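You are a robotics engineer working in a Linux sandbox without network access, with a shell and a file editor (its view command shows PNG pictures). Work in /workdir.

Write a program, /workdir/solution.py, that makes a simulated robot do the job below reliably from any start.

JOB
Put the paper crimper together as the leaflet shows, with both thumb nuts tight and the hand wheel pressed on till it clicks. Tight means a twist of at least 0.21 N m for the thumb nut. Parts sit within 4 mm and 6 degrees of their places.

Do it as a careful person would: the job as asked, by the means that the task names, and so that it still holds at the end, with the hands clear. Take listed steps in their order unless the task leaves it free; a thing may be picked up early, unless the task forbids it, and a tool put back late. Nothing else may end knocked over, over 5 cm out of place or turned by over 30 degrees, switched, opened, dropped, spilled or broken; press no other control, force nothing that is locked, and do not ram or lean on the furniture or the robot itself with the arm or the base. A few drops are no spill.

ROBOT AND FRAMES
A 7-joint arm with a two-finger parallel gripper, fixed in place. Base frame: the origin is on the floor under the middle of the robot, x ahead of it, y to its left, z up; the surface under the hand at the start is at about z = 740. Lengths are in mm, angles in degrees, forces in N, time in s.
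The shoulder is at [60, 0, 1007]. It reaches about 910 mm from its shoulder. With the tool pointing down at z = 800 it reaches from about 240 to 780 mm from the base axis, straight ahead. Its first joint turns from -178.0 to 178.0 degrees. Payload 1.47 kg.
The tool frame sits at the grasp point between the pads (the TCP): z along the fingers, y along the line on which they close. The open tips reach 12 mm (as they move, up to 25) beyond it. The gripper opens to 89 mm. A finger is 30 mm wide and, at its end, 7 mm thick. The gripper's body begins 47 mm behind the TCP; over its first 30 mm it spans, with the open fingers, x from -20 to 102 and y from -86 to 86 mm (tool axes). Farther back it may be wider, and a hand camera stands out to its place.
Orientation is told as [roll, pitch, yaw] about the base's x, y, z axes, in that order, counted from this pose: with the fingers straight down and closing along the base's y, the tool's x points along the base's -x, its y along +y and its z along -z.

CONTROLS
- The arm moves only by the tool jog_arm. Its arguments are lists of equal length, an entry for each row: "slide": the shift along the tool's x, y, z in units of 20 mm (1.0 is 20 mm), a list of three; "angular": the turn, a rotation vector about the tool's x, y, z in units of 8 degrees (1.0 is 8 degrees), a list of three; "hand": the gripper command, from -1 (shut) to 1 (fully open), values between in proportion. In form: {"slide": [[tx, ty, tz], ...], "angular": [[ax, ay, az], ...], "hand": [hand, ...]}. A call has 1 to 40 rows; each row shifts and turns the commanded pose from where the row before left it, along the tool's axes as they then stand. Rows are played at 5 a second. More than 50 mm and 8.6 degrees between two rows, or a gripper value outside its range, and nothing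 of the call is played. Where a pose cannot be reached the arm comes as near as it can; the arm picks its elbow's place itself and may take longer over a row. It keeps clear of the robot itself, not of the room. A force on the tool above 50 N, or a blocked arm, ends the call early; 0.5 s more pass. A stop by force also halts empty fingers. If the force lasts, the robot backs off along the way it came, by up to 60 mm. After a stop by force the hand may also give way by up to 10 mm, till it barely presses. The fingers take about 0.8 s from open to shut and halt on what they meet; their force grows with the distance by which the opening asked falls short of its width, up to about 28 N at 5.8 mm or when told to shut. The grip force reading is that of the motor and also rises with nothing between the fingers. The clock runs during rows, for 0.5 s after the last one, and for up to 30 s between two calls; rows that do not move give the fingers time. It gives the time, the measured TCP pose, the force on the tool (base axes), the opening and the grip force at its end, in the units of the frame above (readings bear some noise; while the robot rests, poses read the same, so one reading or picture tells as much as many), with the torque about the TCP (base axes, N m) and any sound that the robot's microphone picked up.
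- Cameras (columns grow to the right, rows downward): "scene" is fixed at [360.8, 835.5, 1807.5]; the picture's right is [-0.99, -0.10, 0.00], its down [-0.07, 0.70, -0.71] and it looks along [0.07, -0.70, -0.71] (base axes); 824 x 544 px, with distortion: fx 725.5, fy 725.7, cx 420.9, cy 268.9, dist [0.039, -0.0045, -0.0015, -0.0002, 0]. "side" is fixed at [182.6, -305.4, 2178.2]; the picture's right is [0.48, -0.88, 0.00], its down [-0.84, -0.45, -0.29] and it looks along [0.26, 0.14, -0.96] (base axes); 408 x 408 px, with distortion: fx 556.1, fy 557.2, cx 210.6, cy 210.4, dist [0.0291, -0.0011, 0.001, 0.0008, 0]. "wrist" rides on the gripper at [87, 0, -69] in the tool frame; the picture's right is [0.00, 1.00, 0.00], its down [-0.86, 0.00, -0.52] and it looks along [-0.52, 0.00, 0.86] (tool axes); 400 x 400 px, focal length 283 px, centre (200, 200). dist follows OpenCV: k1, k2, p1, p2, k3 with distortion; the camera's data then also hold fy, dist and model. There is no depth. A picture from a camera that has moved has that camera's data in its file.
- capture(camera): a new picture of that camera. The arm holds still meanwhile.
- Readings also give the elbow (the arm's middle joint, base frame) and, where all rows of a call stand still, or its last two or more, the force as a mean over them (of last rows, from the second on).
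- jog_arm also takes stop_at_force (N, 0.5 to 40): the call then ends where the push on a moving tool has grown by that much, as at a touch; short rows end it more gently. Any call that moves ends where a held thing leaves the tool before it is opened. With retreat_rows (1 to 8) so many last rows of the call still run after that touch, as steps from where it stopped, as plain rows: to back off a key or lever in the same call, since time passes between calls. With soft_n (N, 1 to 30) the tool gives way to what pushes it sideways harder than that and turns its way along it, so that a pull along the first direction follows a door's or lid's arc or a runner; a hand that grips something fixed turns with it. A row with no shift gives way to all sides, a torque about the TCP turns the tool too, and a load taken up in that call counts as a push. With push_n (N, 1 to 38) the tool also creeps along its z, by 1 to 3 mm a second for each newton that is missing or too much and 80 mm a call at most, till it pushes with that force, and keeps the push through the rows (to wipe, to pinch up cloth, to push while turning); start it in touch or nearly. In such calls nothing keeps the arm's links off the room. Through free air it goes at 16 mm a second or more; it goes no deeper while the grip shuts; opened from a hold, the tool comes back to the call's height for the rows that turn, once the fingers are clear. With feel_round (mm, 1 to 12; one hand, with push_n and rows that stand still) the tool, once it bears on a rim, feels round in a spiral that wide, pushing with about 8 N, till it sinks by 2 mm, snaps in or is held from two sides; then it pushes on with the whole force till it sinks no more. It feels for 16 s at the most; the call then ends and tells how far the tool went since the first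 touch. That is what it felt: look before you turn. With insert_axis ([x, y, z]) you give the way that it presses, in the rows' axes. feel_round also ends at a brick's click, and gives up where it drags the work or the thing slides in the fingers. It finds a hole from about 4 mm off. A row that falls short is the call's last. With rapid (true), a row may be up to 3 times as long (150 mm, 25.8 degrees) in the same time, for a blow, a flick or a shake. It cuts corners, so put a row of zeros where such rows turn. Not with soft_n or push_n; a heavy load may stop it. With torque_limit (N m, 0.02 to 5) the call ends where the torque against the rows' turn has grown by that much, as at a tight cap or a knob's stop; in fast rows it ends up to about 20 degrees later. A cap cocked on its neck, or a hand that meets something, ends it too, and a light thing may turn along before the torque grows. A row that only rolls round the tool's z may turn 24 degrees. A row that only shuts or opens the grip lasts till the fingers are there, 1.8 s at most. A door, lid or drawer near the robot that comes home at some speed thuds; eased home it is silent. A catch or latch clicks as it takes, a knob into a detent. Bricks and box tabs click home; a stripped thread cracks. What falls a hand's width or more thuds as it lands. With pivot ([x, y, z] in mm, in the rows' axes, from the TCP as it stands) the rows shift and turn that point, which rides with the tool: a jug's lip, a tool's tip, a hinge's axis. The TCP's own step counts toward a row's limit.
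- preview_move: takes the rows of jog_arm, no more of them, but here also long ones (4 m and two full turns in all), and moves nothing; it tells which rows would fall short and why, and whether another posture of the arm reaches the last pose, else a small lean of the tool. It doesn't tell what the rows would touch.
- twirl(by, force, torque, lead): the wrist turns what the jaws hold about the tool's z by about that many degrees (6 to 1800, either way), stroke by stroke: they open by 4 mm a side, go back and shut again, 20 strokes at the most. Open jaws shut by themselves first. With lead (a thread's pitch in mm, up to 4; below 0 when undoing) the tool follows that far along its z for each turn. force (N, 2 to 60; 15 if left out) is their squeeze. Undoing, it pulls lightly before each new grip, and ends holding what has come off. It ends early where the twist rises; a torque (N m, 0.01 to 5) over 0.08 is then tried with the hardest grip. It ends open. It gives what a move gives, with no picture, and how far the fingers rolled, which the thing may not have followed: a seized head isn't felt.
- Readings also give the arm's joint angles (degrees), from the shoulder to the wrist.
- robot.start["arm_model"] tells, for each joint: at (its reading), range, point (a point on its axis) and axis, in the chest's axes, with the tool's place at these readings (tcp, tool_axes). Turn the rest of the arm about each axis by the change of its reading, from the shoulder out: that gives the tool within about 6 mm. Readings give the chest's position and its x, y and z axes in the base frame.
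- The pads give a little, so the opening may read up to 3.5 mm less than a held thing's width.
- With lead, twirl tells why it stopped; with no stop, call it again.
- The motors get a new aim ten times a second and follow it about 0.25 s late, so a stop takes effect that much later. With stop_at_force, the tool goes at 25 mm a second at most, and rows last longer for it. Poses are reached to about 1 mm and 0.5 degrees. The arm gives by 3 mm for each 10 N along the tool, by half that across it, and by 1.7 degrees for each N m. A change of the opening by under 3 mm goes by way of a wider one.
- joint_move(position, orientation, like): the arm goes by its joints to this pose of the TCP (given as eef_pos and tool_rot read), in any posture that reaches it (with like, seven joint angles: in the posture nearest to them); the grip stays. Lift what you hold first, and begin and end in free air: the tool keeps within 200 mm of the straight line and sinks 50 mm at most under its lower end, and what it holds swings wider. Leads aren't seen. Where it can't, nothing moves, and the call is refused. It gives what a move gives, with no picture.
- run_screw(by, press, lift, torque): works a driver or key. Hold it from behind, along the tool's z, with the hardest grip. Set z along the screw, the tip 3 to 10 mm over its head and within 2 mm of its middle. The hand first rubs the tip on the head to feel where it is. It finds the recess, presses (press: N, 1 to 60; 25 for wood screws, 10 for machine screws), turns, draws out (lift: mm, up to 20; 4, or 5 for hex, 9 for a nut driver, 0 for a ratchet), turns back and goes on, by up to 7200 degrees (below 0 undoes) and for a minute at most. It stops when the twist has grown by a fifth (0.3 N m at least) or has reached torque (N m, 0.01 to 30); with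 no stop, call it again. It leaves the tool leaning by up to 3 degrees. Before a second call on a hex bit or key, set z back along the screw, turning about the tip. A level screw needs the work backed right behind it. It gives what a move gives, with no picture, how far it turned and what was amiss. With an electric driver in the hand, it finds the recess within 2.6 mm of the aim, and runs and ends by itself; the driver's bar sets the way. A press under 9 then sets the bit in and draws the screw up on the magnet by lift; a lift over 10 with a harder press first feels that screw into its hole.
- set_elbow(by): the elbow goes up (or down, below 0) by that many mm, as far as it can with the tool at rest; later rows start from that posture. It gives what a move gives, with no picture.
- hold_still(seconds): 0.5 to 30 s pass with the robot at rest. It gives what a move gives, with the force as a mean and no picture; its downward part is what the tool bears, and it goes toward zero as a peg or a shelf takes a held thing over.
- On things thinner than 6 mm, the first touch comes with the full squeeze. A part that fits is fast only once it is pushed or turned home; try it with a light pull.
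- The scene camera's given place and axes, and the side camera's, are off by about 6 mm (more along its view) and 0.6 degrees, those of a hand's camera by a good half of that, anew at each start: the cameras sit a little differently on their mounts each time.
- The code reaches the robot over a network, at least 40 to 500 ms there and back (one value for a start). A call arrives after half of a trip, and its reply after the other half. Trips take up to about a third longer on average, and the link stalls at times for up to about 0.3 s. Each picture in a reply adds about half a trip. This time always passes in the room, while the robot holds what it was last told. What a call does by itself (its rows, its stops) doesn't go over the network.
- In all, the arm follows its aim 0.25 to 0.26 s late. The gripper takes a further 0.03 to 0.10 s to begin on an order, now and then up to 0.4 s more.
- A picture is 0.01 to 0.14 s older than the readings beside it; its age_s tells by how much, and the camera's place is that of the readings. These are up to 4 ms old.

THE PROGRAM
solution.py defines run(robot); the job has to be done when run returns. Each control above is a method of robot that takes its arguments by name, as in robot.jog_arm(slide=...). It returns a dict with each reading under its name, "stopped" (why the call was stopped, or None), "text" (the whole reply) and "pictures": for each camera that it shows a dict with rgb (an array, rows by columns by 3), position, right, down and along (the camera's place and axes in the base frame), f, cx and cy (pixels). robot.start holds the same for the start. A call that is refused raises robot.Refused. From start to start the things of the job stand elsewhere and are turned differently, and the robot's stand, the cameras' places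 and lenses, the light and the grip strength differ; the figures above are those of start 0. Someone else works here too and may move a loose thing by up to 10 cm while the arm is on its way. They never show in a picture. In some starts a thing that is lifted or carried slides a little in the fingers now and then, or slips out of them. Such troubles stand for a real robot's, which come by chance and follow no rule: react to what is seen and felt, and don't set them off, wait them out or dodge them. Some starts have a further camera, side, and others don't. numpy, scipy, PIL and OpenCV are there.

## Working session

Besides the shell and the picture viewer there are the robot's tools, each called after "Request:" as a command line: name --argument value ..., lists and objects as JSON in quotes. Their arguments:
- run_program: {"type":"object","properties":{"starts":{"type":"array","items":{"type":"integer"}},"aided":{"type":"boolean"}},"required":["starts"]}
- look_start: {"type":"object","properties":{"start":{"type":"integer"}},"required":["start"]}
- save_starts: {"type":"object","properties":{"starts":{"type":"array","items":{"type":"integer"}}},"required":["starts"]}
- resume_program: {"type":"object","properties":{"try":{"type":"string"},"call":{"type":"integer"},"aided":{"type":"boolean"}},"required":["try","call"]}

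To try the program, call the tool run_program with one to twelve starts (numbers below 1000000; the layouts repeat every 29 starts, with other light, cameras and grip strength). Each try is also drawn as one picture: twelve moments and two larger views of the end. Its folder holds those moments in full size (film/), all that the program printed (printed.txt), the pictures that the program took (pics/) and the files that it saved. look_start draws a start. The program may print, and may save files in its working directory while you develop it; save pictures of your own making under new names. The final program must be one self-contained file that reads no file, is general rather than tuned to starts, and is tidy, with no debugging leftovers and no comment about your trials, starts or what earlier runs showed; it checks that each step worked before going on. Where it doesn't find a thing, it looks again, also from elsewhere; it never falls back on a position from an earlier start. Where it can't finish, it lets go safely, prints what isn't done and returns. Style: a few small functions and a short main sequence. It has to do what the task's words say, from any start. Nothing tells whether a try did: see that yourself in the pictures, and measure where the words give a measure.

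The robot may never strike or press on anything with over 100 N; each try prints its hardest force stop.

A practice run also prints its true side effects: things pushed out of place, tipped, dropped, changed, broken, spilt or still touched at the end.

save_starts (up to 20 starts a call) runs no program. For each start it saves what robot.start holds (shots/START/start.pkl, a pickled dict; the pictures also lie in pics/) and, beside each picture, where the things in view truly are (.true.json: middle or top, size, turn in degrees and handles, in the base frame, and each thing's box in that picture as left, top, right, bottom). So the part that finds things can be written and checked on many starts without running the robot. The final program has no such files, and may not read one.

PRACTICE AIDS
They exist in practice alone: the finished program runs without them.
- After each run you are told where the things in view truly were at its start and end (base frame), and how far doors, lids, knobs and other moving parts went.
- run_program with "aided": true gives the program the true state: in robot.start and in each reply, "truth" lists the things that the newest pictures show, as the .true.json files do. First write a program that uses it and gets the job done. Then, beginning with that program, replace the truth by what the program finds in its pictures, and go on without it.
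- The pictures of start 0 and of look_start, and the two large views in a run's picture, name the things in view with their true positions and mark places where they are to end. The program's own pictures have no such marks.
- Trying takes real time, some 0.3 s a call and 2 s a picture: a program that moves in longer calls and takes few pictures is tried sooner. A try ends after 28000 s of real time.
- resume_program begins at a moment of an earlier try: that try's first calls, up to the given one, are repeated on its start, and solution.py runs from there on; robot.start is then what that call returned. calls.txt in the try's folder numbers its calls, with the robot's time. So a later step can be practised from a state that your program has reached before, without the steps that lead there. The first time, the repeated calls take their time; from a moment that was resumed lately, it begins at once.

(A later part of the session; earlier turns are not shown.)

```bash
cd /workdir && cat src/30_vision.py src/40_arm.py
```

```text
# ---------------------------------------------------------------- pictures

def colour_masks(rgb):
    """Which pixels have each of the kit's colours, with the table taken as grey."""
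    image = cv2.GaussianBlur(rgb.astype(np.float32) + 1, (0, 0), .7)
    light = image.mean(2)
    tint = np.median((image / light[..., None])[(light > 60) & (light < 235)], axis=0)
    r, g, b = (image / tint).transpose(2, 0, 1)
    spread = 1 - np.minimum(np.minimum(r, g), b) / np.maximum(np.maximum(r, g), b)
    around = cv2.blur(cv2.morphologyEx(light, cv2.MORPH_CLOSE, np.ones((85, 85))), (31, 31))
    black = np.clip(4.2 - 5 * light / np.minimum(around, np.median(light) * 1.1), 0, 1) * (spread < .35)
    glare = (rgb > 240).any(2) & (rgb > 200).all(2)
    return {"green": (g > 1.05 * r) & (g > 1.08 * b) & (r > .9 * b),
            "brass": (b < .86 * r) & (g - b > .58 * (r - b)) & (g < 1.02 * r) | glare,
            "red": (g < .68 * r) & (np.abs(g - b) < .13 * r),
            "cream": (b < .96 * r) & (b > .65 * r) & (g > .93 * r) & (g < 1.03 * r) | glare,
            "grey": (spread < .18) & (b > .95 * r) | glare,
            "black": black}


class View:
    """A picture of the hand camera, with the tool's pose and what may hide things in it."""

    def __init__(self, picture, tool, mount, opening, screens=()):
        self.tool, self.mount, self.opening = tool, mount, opening
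        self.focal, self.centre = picture["f"], np.array([picture["cx"], picture["cy"]])
        self.screens = [Thing(finger_shape(round(opening)), tool), *screens]
        self.rgb = np.asarray(picture["rgb"])
        self.size = np.array(self.rgb.shape[1::-1])
        r, g, b = np.float32(self.rgb * (180 / max(np.median(self.rgb), 60))).transpose(2, 0, 1)
        self.image = cv2.GaussianBlur(np.dstack([(r + g + b) / 3, r - g, b - (r + g) / 2]), (0, 0), .5)
        self.colours = colour_masks(self.rgb)

    @property
    def camera(self):
        return self.tool @ self.mount

    @cached_property
    def edge_maps(self):
        """For eight directions, how clear an edge of that direction lies at or beside each pixel."""
        dx, dy = (cv2.Sobel(self.image, cv2.CV_32F, *order) / 8 for order in ((1, 0), (0, 1)))
        xx, yy, xy = (dx * dx).sum(2), (dy * dy).sum(2), (dx * dy).sum(2)
        clarity, angle = (xx + yy) / (xx + yy + 25), np.arctan2(2 * xy, xx - yy) / 2
        return [cv2.blur(clarity * np.cos(angle - k * np.pi / 8) ** 10, (2, 2)) for k in range(8)]

    def pixels(self, points):
        seen = apply(inv(self.camera), points)
        return seen[:, :2] / np.maximum(seen[:, 2:], 1) * self.focal + self.centre

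    def on_level(self, pixels, z):
        rays = np.c_[(np.atleast_2d(pixels) - self.centre) / self.focal, np.ones(np.size(pixels) // 2)]
        rays = rays @ self.camera[:3, :3].T
        return self.camera[:3, 3] + rays * (z - self.camera[2, 3]) / np.minimum(rays[:, 2:], -1e-3)

    def shows(self, points, screened=True):
        """Which of the points lie in the picture, with nothing known before them."""
        uv = self.pixels(points)
        shown = (uv > 2).all(1) & (uv < self.size - 3).all(1)
        for screen in self.screens if screened else ():
            back = inv(screen.pose)
            shown &= ~screen.shape.hides(apply(back, points), apply(back, self.camera[:3, 3]), .4)
        return shown

    def edges(self, shape, T, screened=True):
        """Points, pixels, normals in the picture and weights of the edges that a shape would show."""
        point, tangent, outline = shape.seen_from(apply(inv(T), self.camera[:3, 3]))
        point, ahead = apply(T, point), apply(T, point + .1 * tangent)
        uv = self.pixels(point)
        along = self.pixels(ahead) - uv
        length = norm(along, axis=1)
        keep = self.shows(point, screened) & (length > .01)
        normal = along[keep, ::-1] * (-1, 1) / length[keep, None]
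        weight = length[keep] / length.max(initial=.01) * np.where(outline[keep], 1, .5)
        return point[keep], uv[keep], normal, weight

    def nearest_edge(self, uv, normal, reach):
        """How far along each normal the picture has an edge, and how clear that is (0 to 1)."""
        steps = np.arange(-reach - 1, reach + 1.01, .5)
        profile = 0
        for aside in (-1, 0, 1):
            at = (uv + aside * normal[:, ::-1] * (-1, 1))[:, None] + steps[:, None] * normal[:, None]
            profile += cv2.remap(self.image, at.astype(np.float32), None, cv2.INTER_CUBIC,
                                 borderMode=cv2.BORDER_REPLICATE) / 3
        slope = norm(profile[:, 2:] - profile[:, :-2], axis=2)
        before, here, after, steps = slope[:, :-2], slope[:, 1:-1], slope[:, 2:], steps[2:-2]
        merit = (here >= before) * (here > after) * (here > 2) * np.sqrt(here) * np.exp(-1.4 * (steps / reach) ** 2)
        best = np.arange(len(uv)), merit.argmax(1)
        fine = .25 * (before - after)[best] / np.minimum((before - 2 * here + after)[best], -1e-6)
        found = merit[best] > 0
        return found * (steps[best[1]] + fine), found * np.minimum(here[best] / 10, 1)

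    def silhouette(self, thing, grow=0):
        mask = np.zeros(self.rgb.shape[:2], np.uint8)
        for solid in thing.shape.solids:
            uv = self.pixels(apply(thing.pose, solid)).clip(-5000, 5000)
            cv2.fillConvexPoly(mask, cv2.convexHull(uv.round().astype(np.int32)), 1)
        return cv2.dilate(mask, np.ones((2 * grow + 1,) * 2)) > 0

    def sample(self, image, points):
        u, v = self.pixels(points).round().astype(int).clip(0, self.size - 1).T
        return image[v, u]


# ---------------------------------------------------------------- fitting shapes to pictures

# How far a pose may be off, along and about its axes.
ON_TABLE = np.array([20, 20, 1e-3, 1e-3, 1e-3, 30])
NEAR_TABLE = np.array([20, 20, 8, 1, 1, 5])
ANY_WAY = np.array([20, 20, 20, 15, 15, 30])
JUST_GRIPPED = np.array([3, .5, 1e-3, 1e-3, 1e-3, 1e-3])
IN_FINGERS = np.array([.7, .5, 1.5, 1e-3, 1.5, 1e-3])
IN_SEAT = np.array([2, 2, 2, 2, 2, 2])


def edge_misses(view, shape, T, reach):
    """A shape's edge points, by how many pixels the picture's edges miss them, the weights of the
    misses, and how each changes as its point moves."""
    point, uv, normal, weight = view.edges(shape, T)
    if not len(point):
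        return point, weight, weight, point
    miss, clarity = view.nearest_edge(uv, normal, reach)
    seen = apply(inv(view.camera), point)
    rate = np.c_[normal, -(normal * seen[:, :2]).sum(1) / seen[:, 2]] * view.focal / seen[:, 2:]
    return point, miss, weight * clarity, rate @ view.camera[:3, :3].T


def sensitivity(point, rate, axes):
    """How the misses change as the points shift along and turn about the given axes."""
    rate = rate @ axes[:3, :3]
    return np.c_[rate, np.radians(np.cross(apply(inv(axes), point), rate))]


def robust_step(rows, miss, weight, reach, moved, spread):
    """The step that best removes the misses, where strays count little and a prior holds it back."""
    step, prior = np.zeros(len(spread)), 1 / spread ** 2
    for _ in range(6):
        w = weight / (1 + ((miss - rows @ step) / (.25 * reach)) ** 2)
        step = np.linalg.solve(rows.T @ (rows * w[:, None]) + np.diag(prior), rows.T @ (w * miss) - prior * moved)
    return step


def fit(views, shape, T, spread=ON_TABLE, axes=None, reaches=(4, 3, 2, 1.5, 1.5)):
    """Moves the pose T till the shape's edges lie on those of the views."""
    axes = pose(apply(T, shape.middle)) if axes is None else axes
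    moved = np.zeros(6)
    for reach in reaches:
        now = axes @ twist(moved) @ inv(axes) @ T
        point, miss, weight, rate = map(np.concatenate, zip(*(edge_misses(v, shape, now, reach) for v in views)))
        moved += robust_step(sensitivity(point, rate, axes @ twist(moved)), miss, weight, reach, moved, spread)
    return axes @ twist(moved) @ inv(axes) @ T


def match(views, shape, T):
    """How much of a shape's edges in sight the pictures bear out, and how much is in sight."""
    borne = total = 0
    for view in views:
        _, uv, normal, weight = view.edges(shape, T)
        if len(uv) >= 20:
            miss, clarity = view.nearest_edge(uv, normal, 2)
            borne, total = borne + weight @ (clarity * np.exp(-(miss / .9) ** 2)), total + weight.sum()
    return borne, total


def support(views, shape, T):
    borne, total = match(views, shape, T)
    return borne / max(total, 1)


def likeness(views, shape, T):
    """How well a part at this pose agrees with the pictures in outline and colour, from 0 to 1."""
    core = apply(T, shape.core)
    coloured = np.concatenate([view.sample(view.colours[shape.colour], core[view.shows(core)]) for view in views])
    return support(views, shape, T) * min(1, 2 * coloured.sum() / max(len(coloured), 1))


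def best_part(views, kind, poses):
    """The part at that pose which explains most of the pictures; a plain side fits more easily than a rich one."""
    parts = [Thing(kind.shape, T, kind, likeness(views, kind.shape, T)) for T in poses]
    return max(parts, key=lambda part: (part.score - .3) * match(views, kind.shape, part.pose)[1], default=None)


def calibrate(views, frame, guess):
    """Fits the camera's mount and the frame's pose together, to views of the frame from many sides."""
    moved, spread = np.r_[guess[:3], 0, 0, 0, guess[3:], 0, 0, 0, 0], np.r_[5, 5, 8, .6, .6, .6, ON_TABLE]
    for reach in (6, 5, 4, 3, 2, 2, 1.5, 1.5, 1.5, 1.5):
        here, found = frame @ twist(moved[6:]), []
        for view in views:
            view.mount = CAMERA_MOUNT @ twist(moved[:6])
            point, miss, weight, rate = edge_misses(view, FRAME, here, reach)
            found.append((np.c_[-sensitivity(point, rate, view.camera), sensitivity(point, rate, here)], miss, weight))
        moved += robust_step(*map(np.concatenate, zip(*found)), reach, moved, spread)
    return CAMERA_MOUNT @ twist(moved[:6]), frame @ twist(moved[6:])


# ---------------------------------------------------------------- searching pictures

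def search(view, shape, poses, radius, keep=3):
    """Slides the shape's edges at each of the poses over the picture; gives the best placings."""
    layers = np.float32([*view.edge_maps, view.colours.get(shape.colour, 0 * view.edge_maps[0])])
    layers = np.pad(layers, ((0, 0), (radius, radius), (radius, radius)))
    windows = np.lib.stride_tricks.sliding_window_view(layers, (2 * radius + 1,) * 2, axis=(1, 2))
    found = []
    for T in poses:
        _, uv, normal, weight = view.edges(shape, T, screened=False)
        core = apply(T, shape.core[::3])
        core = view.pixels(core[view.shows(core, screened=False)]).round().astype(int)
        if len(uv) < 20:
            continue
        some = slice(None, None, 1 + len(uv) // 200)
        u, v = uv[some].round().astype(int).T
        direction = (np.arctan2(normal[some, 1], normal[some, 0]) * 8 / np.pi).round().astype(int) % 8
        merit = np.tensordot(weight[some] / weight[some].sum(), windows[direction, v, u], 1)
        merit += .4 * windows[8, core[:, 1], core[:, 0]].sum(0) / max(len(core), 1)
        middle = apply(T, shape.middle)
        offset = np.array(np.unravel_index(merit.argmax(), merit.shape))[::-1] - radius
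        moved = view.on_level(view.pixels([middle]) + offset, middle[2])[0]
        found.append((merit.max(), pose(moved - middle) @ T))
    return [T for _, T in sorted(found, key=lambda item: -item[0])[:keep]]


def lying_at(kind, xy, yaw, rest=None):
    """The pose of a part with its middle over xy: as it is laid out, or resting in another way."""
    T = turn(z=yaw) @ (np.eye(4) if rest is None else rest)
    lowest = apply(T, kind.shape.corners)[:, 2].min() - (kind.raised if rest is None else 0)
    return pose([*(xy - apply(T, kind.shape.middle)[:2]), TABLE - lowest]) @ T


def placings(view, kind, T, radius):
    """The likeliest poses of a part that rests as at T, but at any heading and up to radius (mm) away."""
    middle = apply(T, kind.shape.middle)
    scale = view.focal / norm(view.camera[:3, 3] - middle)
    step = min(10, np.degrees(4.5 / (scale * kind.shape.high[0])))
    yaws = np.arange(0, kind.symmetry if abs(T[2, 2]) > .99 else 360, step)
    poses = [pose(middle) @ turn(z=yaw) @ pose(-middle) @ T for yaw in yaws]
    return search(view, kind.shape, poses, int(radius * scale) + 1)


def part_on_table(views, kind, xy, radius, rests, guess=None):
    """The best part of a kind that lies round xy in one of these ways, or near a guess."""
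    starts = [lying_at(kind, xy, 0, rest) for rest in rests] + ([] if guess is None else [guess])
    poses = [T for start in starts for T in placings(views[0], kind, start, radius)] + starts[len(rests):]
    return best_part(views, kind, [fit(views, kind.shape, T) for T in poses])


def find_parts(views, kinds, free, fallen):
    """All likely parts of these kinds on the table, among the free pixels of the first view."""
    view, found = views[0], []
    scale = view.focal / (view.camera[2, 3] - TABLE)
    for kind in kinds:
        colour, size = kind.shape.colour, min((kind.shape.high - kind.shape.low)[:2]) * scale
        cue = 2 * np.max(view.edge_maps, axis=0) if colour == "grey" else np.float32(view.colours[colour])
        left = free.copy()
        for _ in range(kind.count + 5):
            dense = cv2.GaussianBlur(cue * left, (0, 0), .45 * size)
            v, u = np.unravel_index((dense * left).argmax(), dense.shape)
            if dense[v, u] < .15:
                break
            xy = view.on_level((u, v), TABLE + kind.raised + kind.shape.middle[2])[0, :2]
            part = part_on_table(views, kind, xy, 6 + .6 * kind.shape.high[0], (None, *kind.fallen * fallen))
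            left &= cv2.circle(np.ones(left.shape, np.uint8), (int(u), int(v)), int(.6 * size), 0, -1) > 0
            if part and part.score > .3:
                part.score *= view.shows(apply(part.pose, kind.shape.core)).mean()
                left &= ~view.silhouette(part, 3)
                found.append(part)
                if part.score > .5:
                    free = free & ~view.silhouette(part, 3)
    return found


def odd_spot(views, shape, xy, known):
    """The point round xy at which the views show most of the shape's colour that no known thing accounts for."""
    grid, votes = np.mgrid[-100:101:4, -100:101:4, 6:120:4].reshape(3, -1).T + (*xy, TABLE), 1
    for thing in known:
        grid = grid[thing.distance(grid) > 4]
    for view in views:
        odd = view.colours[shape.colour] > .5
        if shape.colour == "grey":
            odd &= np.any([view.silhouette(thing) for thing in known], axis=0)
        for thing in known:
            if thing.shape.colour in (shape.colour, None):
                odd &= ~view.silhouette(thing, 1)
        votes = votes * (.05 + view.sample(cv2.GaussianBlur(np.float32(odd), (0, 0), .6 * shape.high[0]), grid))
    return grid[votes.argmax()]


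def find_stray(views, kind, spot, guesses):
    """The best part of a kind that lies any way, on or against other things: near a spot or one of the guesses."""
    tilts = [turn(), turn(y=30), turn(y=-30)] + ([] if kind in (DRIVE, ROLLER, WHEEL) else [turn(x=35), turn(x=-35)])
    starts = [pose(spot) @ tilt @ rest @ pose(-kind.shape.middle) for tilt in tilts for rest in (UPRIGHT, *kind.fallen)]
    poses = [T for view in views for start in starts + guesses for T in placings(view, kind, start, kind.shape.high[0])[:1]]
    return best_part(views, kind, [fit(views, kind.shape, T, ANY_WAY, reaches=(10, 8, 6, 4, 3, 2, 2, 1.5, 1.5))
                                   for T in guesses + poses])


def shows_hole(view, T):
    """Whether the wheel's face toward -x has the hole, judged by the face in sight; None if neither is."""
    eye = apply(inv(T), view.camera[:3, 3]) - WHEEL.shape.middle
    face = np.copysign(WHEEL.shape.high[0], eye[0])
    disc = np.vstack([polygon(r, 16) for r in range(1, 9)])
    points = apply(T, np.insert(disc, 0, face, axis=1) + WHEEL.shape.middle)
    if abs(eye[0]) < .4 * norm(eye) or not view.shows(points).all():
        return None
    colour, shading = view.sample(view.image, points)[:, :2], np.c_[np.ones(len(disc)), disc, disc ** 2, disc.prod(1)]
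    detail = colour - shading @ np.linalg.lstsq(shading, colour, rcond=None)[0]
    return bool((norm(detail.std(0)) > .085 * norm(colour.mean(0))) == (face < 0))


def right_way_round(view, kind, T):
    """Turns a pose about if the wheel's hole or the drive roller's long end shows at the other end."""
    turned = T @ turn(z=180)
    if kind is DRIVE:
        return turned if support([view], SHAFT_END, turned) > support([view], SHAFT_END, T) + .1 else T
    return turned if kind is WHEEL and shows_hole(view, T) is False else T


def find_frame(view):
    """The frame stands where a picture from above is greenest in the size of its plate."""
    size = int(140 * view.focal / (view.camera[2, 3] - TABLE))
    dense = cv2.blur(view.colours["green"].astype(np.float32), (size, size), borderType=cv2.BORDER_CONSTANT)
    v, u = np.unravel_index(dense.argmax(), dense.shape)
    middle = pose(view.on_level((u, v), TABLE)[0])
    poses = search(view, FRAME, [middle @ turn(z=yaw) for yaw in range(-45, 46, 3)], size // 2)
    frames = [fit([view], FRAME, T) for T in poses]
    return max(frames, key=lambda T: support([view], FRAME, T), default=None)


def rough_errors(views, frame):
    """The camera's shift on its mount and the frame's on the table that explain where the frame seems to be."""
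    rows, errors = [], []
    for view in views:
        poses = search(view, FRAME, [frame @ shift(z=z) for z in (-12, -6, 0, 6, 12)], 45)
        poses = [fit([view], FRAME, T, NEAR_TABLE) for T in poses]
        seen = max(poses, key=lambda T: support([view], FRAME, T), default=frame)
        rows += [*np.c_[-(inv(frame) @ view.camera)[:3, :3], np.eye(3, 2)]]
        errors += [*(inv(frame) @ seen)[:3, 3]]
    return np.linalg.lstsq(rows, errors, rcond=None)[0]


def find_leaflet(views, near):
    """The leaflet that stands near this point and faces the robot."""
    def merit(T):
        return match(views, LEAFLET, T)[0]

    poses = [pose(near + (0, y, 0)) @ turn(z=yaw) for y in (-60, 0, 60) for yaw in range(-24, 25, 2)]
    best = max((fit(views, LEAFLET, T) for view in views for T in search(view, LEAFLET, poses, 45)),
               key=merit, default=poses[len(poses) // 2])
    return max((fit(views, LEAFLET, best @ shift(x, y)) for x in (-14, -7, 0) for y in range(-24, 25, 8)), key=merit)


def find_wall(view, frame):
    """The y of the table's right edge, where a wall stands."""
    ys = np.arange(frame[1, 3] - 380, view.on_level((view.size[0] - 8, 100), TABLE)[0, 1], -1)
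    uv = view.pixels([(x, y, TABLE) for y in ys for x in range(560, 860, 10)]).reshape(len(ys), -1, 2)
    light = cv2.remap(view.image, np.float32(uv), None, cv2.INTER_LINEAR, borderMode=cv2.BORDER_REPLICATE)[..., 0]
    step = np.median(np.abs(light[4:] - light[:-4]), axis=1)
    return ys[np.argmax(step > .7 * step.max()) + 2] if step.max() > 5 else ys[-1]


# ---------------------------------------------------------------- the arm

def camera_pose(picture):
    axes = np.transpose([picture["right"], picture["down"], picture["along"]])
    return pose(picture["position"], Rotation.from_matrix(axes).as_matrix())


class Arm:
    """The arm's joints, its plain moves, its fingers and its camera."""

    def __init__(self, robot):
        self.robot, self.reading = robot, robot.start
        model, chest = robot.start["arm_model"], robot.start["chest position"]
        self.zero, self.ranges = np.array(model["at"]), np.transpose(model["range"]).astype(float)
        self.pivots, self.axes = np.add(model["point"], chest), np.array(model["axis"])
        self.home = pose(np.add(model["tcp"], chest), np.transpose(model["tool_axes"]))
        self.ranges[0, [3, 5]] = 30, 5     # the elbow and the wrist stay a little bent
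        self.aim, self.hand, self.mount, self.knocks = self.tool, 1., CAMERA_MOUNT, 0
        self.camera_offset = (camera_pose(robot.start["pictures"]["wrist"]) - self.tool @ CAMERA_MOUNT)[:3, 3]

    @property
    def tool(self):
        tilt = Rotation.from_euler("xyz", self.reading["tool_rot"], degrees=True).as_matrix()
        return pose(self.reading["eef_pos"], tilt) @ FINGERS_DOWN

    @property
    def joints(self):
        return np.array(self.reading["joint angles"])

    @property
    def opening(self):
        return self.reading["gripper_width"]

    @property
    def force(self):
        return np.array(self.reading["force"])

    def chain(self, joints):
        """The tool's pose and the joints' pivots and axes at these joint angles."""
        turns = Rotation.from_rotvec(self.axes * (joints - self.zero)[:, None], degrees=True).as_matrix()
        T, pivots, axes = np.eye(4), [], []
        for R, pivot, axis in zip(turns, self.pivots, self.axes):
            pivots.append(apply(T, pivot))
            axes.append(T[:3, :3] @ axis)
            T = T @ pose(pivot - R @ pivot, R)
        return T @ self.home, np.array(pivots), np.array(axes)

    def posture(self, T):
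        """The joint angles that put the tool at T with the elbow up, or None."""
        bearing = heading(np.c_[T[:2, 3] - self.pivots[0, :2]])
        joints = np.array([bearing, 15, 0, 100, 0, 70, bearing - heading(T)])
        for _ in range(25):
            at, pivots, axes = self.chain(joints)
            error = np.r_[T[:3, 3] - at[:3, 3], 200 * Rotation.from_matrix(T[:3, :3] @ at[:3, :3].T).as_rotvec()]
            if norm(error) < .2:
                joints[6] = (joints[6] + 180) % 360 - 180
                return joints if np.all((joints > self.ranges[0] + 3) & (joints < self.ranges[1] - 3)) else None
            rates = np.c_[np.cross(axes, at[:3, 3] - pivots), 200 * axes].T * [1, 1, 0, 1, 1, 1, 1]
            step = np.degrees(rates.T @ np.linalg.solve(rates @ rates.T + 25 * np.eye(6), error))
            joints += step * min(1, 25 / np.abs(step).max())
        return None

    def move(self, T):
        """Goes by the joints to T, a long way in several legs: exact, but blind to touches."""
        goal = self.posture(T)
        if goal is None:
            raise Setback("a place is out of the arm's reach")
        for joints in np.linspace(self.joints, goal, int(np.abs(goal - self.joints).max() / 100) + 2)[1:-1]:
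            self.go(self.chain(joints)[0], joints)
        self.go(T, goal)

    def go(self, T, joints):
        angles = Rotation.from_matrix((T @ FINGERS_DOWN)[:3, :3]).as_euler("xyz", degrees=True)
        try:
            self.reading = self.robot.joint_move(position=T[:3, 3].tolist(), orientation=angles.tolist(),
                                                 like=joints.tolist())
        except self.robot.Refused as refusal:
            raise Setback(str(refusal)) from None
        self.aim = T
        if self.reading["stopped"]:
            self.aim = self.tool
            self.knocks += "left the tool" not in self.reading["stopped"]
            raise (Unfinished if self.knocks > 1 else Setback)(self.reading["stopped"])

    def jog(self, rows, **options):
        """Plays rows of shift (mm) and turn (degrees) along the tool's axes; tells if it was stopped."""
        rows = np.array(rows, float)
        self.reading = self.robot.jog_arm(slide=(rows[:, :3] / 20).tolist(), angular=(rows[:, 3:] / 8).tolist(),
                                          hand=[self.hand] * len(rows), **options)
        for row in rows:
            self.aim = self.aim @ twist(row)
        if self.reading["stopped"] or "push_n" in options:
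            self.aim = self.tool
        return bool(self.reading["stopped"])

    def slide(self, position, touch, stride=4):
        """Takes the tool straight to a position; tells if a touch (N) or a lost part stopped it on the way."""
        way = apply(inv(self.aim), position)
        count = int(np.clip(np.ceil(norm(way) / stride), 1, 40))
        return self.jog([[*way / count, 0, 0, 0]] * count, stop_at_force=touch)

    def rise(self, z):
        """Takes the tool straight up to a height; tells if it got there."""
        return z < self.tool[2, 3] or not self.slide([*self.tool[:2, 3], z], 15, stride=10)

    def open(self, width):
        self.hand = float(np.clip(2 * width / FULLY_OPEN - 1, -1, 1))
        if self.jog(np.zeros((1, 6))):
            self.jog(np.zeros((1, 6)))

    def twirl(self, torque, lead):
        """Screws on what the fingers hold, for a minute at most; tells if the torque was reached."""
        self.reading = self.robot.twirl(by=1080, force=15, torque=torque, lead=lead)
        self.aim, self.hand = self.tool, 2 * self.opening / FULLY_OPEN - 1
        return "torque asked for" in self.reading["text"]

    def look(self, screens=()):
        picture = self.robot.capture(camera="wrist")["pictures"]["wrist"]
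        tool = pose(-self.camera_offset) @ camera_pose(picture) @ inv(CAMERA_MOUNT)
        return View(picture, tool, self.mount, self.opening, screens)
```

```bash
cd /workdir && cat src/50_bench.py
```

```text
# ---------------------------------------------------------------- the bench

HOLD = turn(x=180)      # fingers down, the camera toward +x
LIFT = 55               # the hand comes and goes this far over a part, clear of whatever else lies about
SPARE = 14              # the fingers open this much wider than a part
SURE = .6               # likeness from which a part counts as seen


def looking_down(x, y, height=430):
    return shift(x, y, TABLE + height) @ HOLD @ turn(z=90) @ inv(CAMERA_MOUNT)


def roller_rest(parts):
    """Where the rest stands under the rollers; beside a single roller it may be on either side."""
    places = [part.pose @ shift(0, s * 32, -part.height) for part in parts if part.height > 4 for s in SIDES]
    shared = [a for a, b in combinations(places, 2) if norm((a - b)[:3, 3]) < 12]
    return [Thing(ROLLER_REST, T) for T in shared or places]


class Bench:
    """What is known to be on the table, and the arm's ways round it."""

    def __init__(self, robot):
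        self.arm, self.surveys = Arm(robot), 0
        self.frame = self.wall = None
        self.held = self.gripped = None      # in the tool's axes: the part, and how it looked when it was gripped
        self.width = self.origin = None      # the opening at which it was gripped, and where
        self.fixed, self.rest, self.loose = [], [], []
        self.fitted = {}                     # the parts in their seats, by step

    @property
    def things(self):
        return [*self.fixed, *self.rest, *self.loose, *self.fitted.values()]

    @property
    def holds(self):
        return self.held is not None and abs(self.arm.opening - self.width) < 2.5

    def in_hand(self, tool):
        return [Thing(self.held.shape, tool @ self.held.pose)] if self.held else []

    def movers(self, tool, opening, laden=True):
        return [Thing(hand_shape(round(opening)), tool)] + (self.in_hand(tool) if laden else [])

    def clearance(self, tool, opening, without=None, laden=True):
        """How far the hand and what it holds stay from the things."""
        return min([gap(mover, thing, 14) for mover in self.movers(tool, opening, laden)
                    for thing in self.things if thing is not without], default=14)

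    def forearm_clearance(self, joints):
        pivots = self.arm.chain(joints)[1]
        return min([thing.distance(np.linspace(pivots[3], pivots[5], 6)).min() - 58 for thing in self.fixed], default=14)

    def room(self, tool, opening, without=None, laden=False):
        """The least clearance on the way down to this pose; below 0 if the hand cannot be there."""
        if self.movers(tool, opening)[0].height < 1.5 or self.clearance(tool, opening, without, laden) < 0:
            return -1
        postures = [self.arm.posture(shift(z=z) @ tool) for z in (0, LIFT)]
        if any(joints is None for joints in postures) or np.abs(postures[0] - postures[1]).max() > 45:
            return -1
        stretch = .7 * (min(joints[3] for joints in postures) - 28)
        return min(stretch, *map(self.forearm_clearance, postures),
                   *(self.clearance(shift(z=z) @ tool, opening, without, laden) for z in (0, LIFT / 2, LIFT)))

    def headroom(self, joints):
        """The clearance of the whole arm, which is to keep high over the table too."""
        tool, opening = self.arm.chain(joints)[0], self.arm.opening
        lowest = min(mover.height for mover in self.movers(tool, opening))
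        return min(self.clearance(tool, opening), self.forearm_clearance(joints), lowest - 38)

    def is_clear(self, postures):
        margin = min(12, self.headroom(postures[0]) - 2, max(self.headroom(postures[-1]) - 2, 1))
        for a, b in pairwise(postures):
            count = int(np.abs((b - a) * [1, 1, 1, 1, .5, .6, .25]).max() / 1.5) + 3
            if any(self.headroom(joints) < margin for joints in np.linspace(a, b, count)[1:]):
                return False
        return True

    def travel(self, goal):
        """Takes the tool to the goal by the lowest route that is clear."""
        start = self.arm.tool
        for rise, inward in product((0, 30, 60, 100, 150, 210), (0, .4)):
            level = max(start[2, 3], goal[2, 3]) + rise
            raised = [pose(np.r_[-inward * T[:2, 3] / norm(T[:2, 3]), 1] * (level - T[2, 3])) @ T for T in (start, goal)]
            for over in ([], raised[:1], raised[1:], raised) if rise == 0 else (raised[:1], raised[1:], raised):
                postures = [self.arm.posture(T) for T in (*over, goal)]
                if all(joints is not None for joints in postures) and self.is_clear([self.arm.joints, *postures]):
                    for T in (*over, goal):
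                        self.arm.move(T)
                    return
        raise Setback("the arm has no clear way")

    def look(self):
        return self.arm.look([*self.fixed, *self.fitted.values()])

    def look_from(self, tool):
        self.travel(tool)
        return self.look()

    def explore(self):
        """Finds the frame, the leaflets and the wall, learns how the camera sits, and finds the parts."""
        for y in (0, 150, -150):
            frame = find_frame(view := self.look_from(looking_down(605, y)))
            if frame is not None and support([view], FRAME, frame) > .25:
                break
        else:
            raise Unfinished("the frame is not to be seen")
        high = [self.look_from(looking_down(605, frame[1, 3] + y)) for y in (240, 60, -120, -290)]
        close = [self.look_from(frame @ turn(z=yaw) @ shift(10, 0, 165) @ HOLD) for yaw in (-90, 0, 90)]
        self.arm.mount, self.frame = calibrate([view] + high + close, frame, rough_errors(close, frame))
        if support(close, FRAME, self.frame) < .45:
            raise Unfinished("the frame does not look as it should")
        self.wall = find_wall(high[-1], self.frame)
        leaflet = find_leaflet(high, self.frame[:3, 3] + (165, 0, 0))
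        other = find_leaflet(high[:2], leaflet[:3, 3] + (0, 570, 0))
        self.fixed = [Thing(FRAME, self.frame), Thing(WALL, shift(0, self.wall, TABLE)), Thing(LEAFLET, leaflet)]
        self.fixed += [Thing(LEAFLET, other)] if support(high[:1], LEAFLET, other) > .4 else []
        for view in high:
            view.screens += self.fixed
            self.note_parts([view])
        self.survey(self.frame[:2, 3])
        self.rest = roller_rest(self.loose)

    def on_frame(self, part):
        return np.abs(apply(inv(self.frame), part.middle)[:2]).max() < 72

    def missing(self):
        """The kinds of which not every part is accounted for."""
        known = [thing.kind for thing in (*self.things, self.held) if thing]
        return [kind for kind in KINDS if known.count(kind) < kind.count]

    def note(self, part):
        """Adds a part that is missing, if it is seen well and where nothing else is."""
        if part and part.score > SURE and part.kind in self.missing() and all(gap(part, t) > -2 for t in self.loose):
            self.loose.append(part)

    def note_parts(self, views):
        """Adds the missing parts that the views show on the table."""
        view = views[0]
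        v, u = np.indices(view.rgb.shape[:2])
        x, y, _ = view.on_level(np.c_[u.ravel(), v.ravel()], TABLE).T.reshape(3, *u.shape)
        free = (x > 260) & (x < 1000) & (y > self.wall)
        for thing in view.screens + self.loose:
            free &= ~view.silhouette(thing, 2)
        for part in sorted(find_parts(views, self.missing(), free, self.surveys > 0), key=lambda part: -part.score):
            self.note(part)

    def look_over(self, xy, height=360):
        """Looks straight down on a place, or as near to it as the arm can."""
        if self.arm.hand < 1:
            self.arm.open(FULLY_OPEN)
        x, y = np.clip(xy, (420, self.wall + 130), (740, 450))
        return self.look_from(looking_down(x, y, height))

    def survey(self, near):
        """Looks over the table from one place after another, each time from others, till no part is missing."""
        places = np.array(list(product((720, 490), self.frame[1, 3] + np.array([-270, -50, 170]))))
        for xy in places[np.argsort(norm(places - near, axis=1))] + 30 * np.sin(np.array([2, 3.7]) * self.surveys):
            if self.missing():
                known = list(self.loose)
                self.note_parts([self.look_over(xy)])
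                for part in [part for part in self.loose if part not in known and not part.upright]:
                    self.inspect(part.middle[:2])
        self.surveys += 1

    def inspect(self, xy, kind=None, guesses=()):
        """Looks round a place from several sides and notes anew what lies there, a part of this kind in any way."""
        views = [self.look_over(xy)]
        for yaw in np.array([150, -90, 30, 90, -150, -30]) + 7 * self.surveys:
            with suppress(Setback):
                if len(views) < 4:
                    views.append(self.look_from(shift(*xy, TABLE + 170) @ turn(z=yaw) @ shift(55) @ HOLD))
        self.loose = [part for part in self.loose
                      if norm(part.middle[:2] - xy) > 110 or likeness(views, part.shape, part.pose) > SURE]
        self.note_parts(views)
        if kind in self.missing() and len(views) > 1:
            self.note(find_stray(views, kind, odd_spot(views, kind.shape, xy, self.things), guesses))

    def recheck(self, part):
        """Looks at a part from close by and corrects its pose; tells if it is there."""
        view, kind = self.look(), part.kind
        if view.shows(part.corners).mean() < .5:
            view = self.look_over(part.middle[:2], 260)
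        rests = () if kind.raised else (None, *kind.fallen)     # one picture does not tell a roller's height
        seen = part_on_table([view], kind, part.middle[:2], 20, rests, part.pose)
        if seen.score < (.45 if norm(seen.middle - part.middle) < 3 else SURE - .1 * bool(kind.raised)):
            return False
        twins = [seen.pose @ turn(z=yaw) for yaw in range(0, 360, min(kind.symmetry, 180))]
        part.pose = right_way_round(view, kind, min(twins, key=lambda T: norm(untwist(inv(part.pose) @ T)[3:])))
        return True

    def seen_in_hand(self, view, T, spread=IN_FINGERS):
        part = self.held
        T = fit([view], part.shape, view.tool @ T, spread, view.tool, (3, 2, 1.5, 1.5))
        return Thing(part.shape, inv(view.tool) @ T, part.kind, likeness([view], part.shape, T))

    def note_hold(self):
        """Looks at the part just gripped and notes how it sits; tells if that is as it was meant."""
        view, meant = self.arm.look(), self.held
        self.held = self.seen_in_hand(view, meant.pose, JUST_GRIPPED)
        self.gripped = self.seen_in_hand(view, self.held.pose)
        return self.gripped.score > .35 and np.abs(self.held.corners - meant.corners).max() < 3

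    def check_hold(self):
        """It is a setback if the part no longer sits as it did when it was gripped."""
        view, before = self.arm.look(), self.gripped
        now = max((self.seen_in_hand(view, shift(z=z) @ before.pose) for z in range(0, 13, 2)), key=lambda p: p.score)
        sunk, moved = (now.middle - before.middle)[2], np.abs(now.corners - before.corners).max()
        if not self.holds or now.score < .65 * before.score or sunk > 1.3 or moved > 1.2 + now.shape.high[0] / 40:
            raise Setback(f"the {now.kind.name} has slid in the fingers")

    def free_spots(self, part):
        """Places on the table in easy reach with room round them for the part, the nearest first."""
        spots = np.array(list(product(range(380, 700, 25), np.arange(self.wall + 110, self.frame[1, 3] + 200, 25))))
        space = np.min([thing.distance(np.insert(spots, 2, TABLE + 8, axis=1)) for thing in self.things], axis=0)
        reach = norm(spots - self.arm.pivots[0, :2], axis=1)
        spots = spots[(space > norm(part.shape.high[:2]) + 25) & (reach > 340) & (reach < 680)]
        return spots[np.argsort(norm(spots - self.arm.tool[:2, 3], axis=1))]
```

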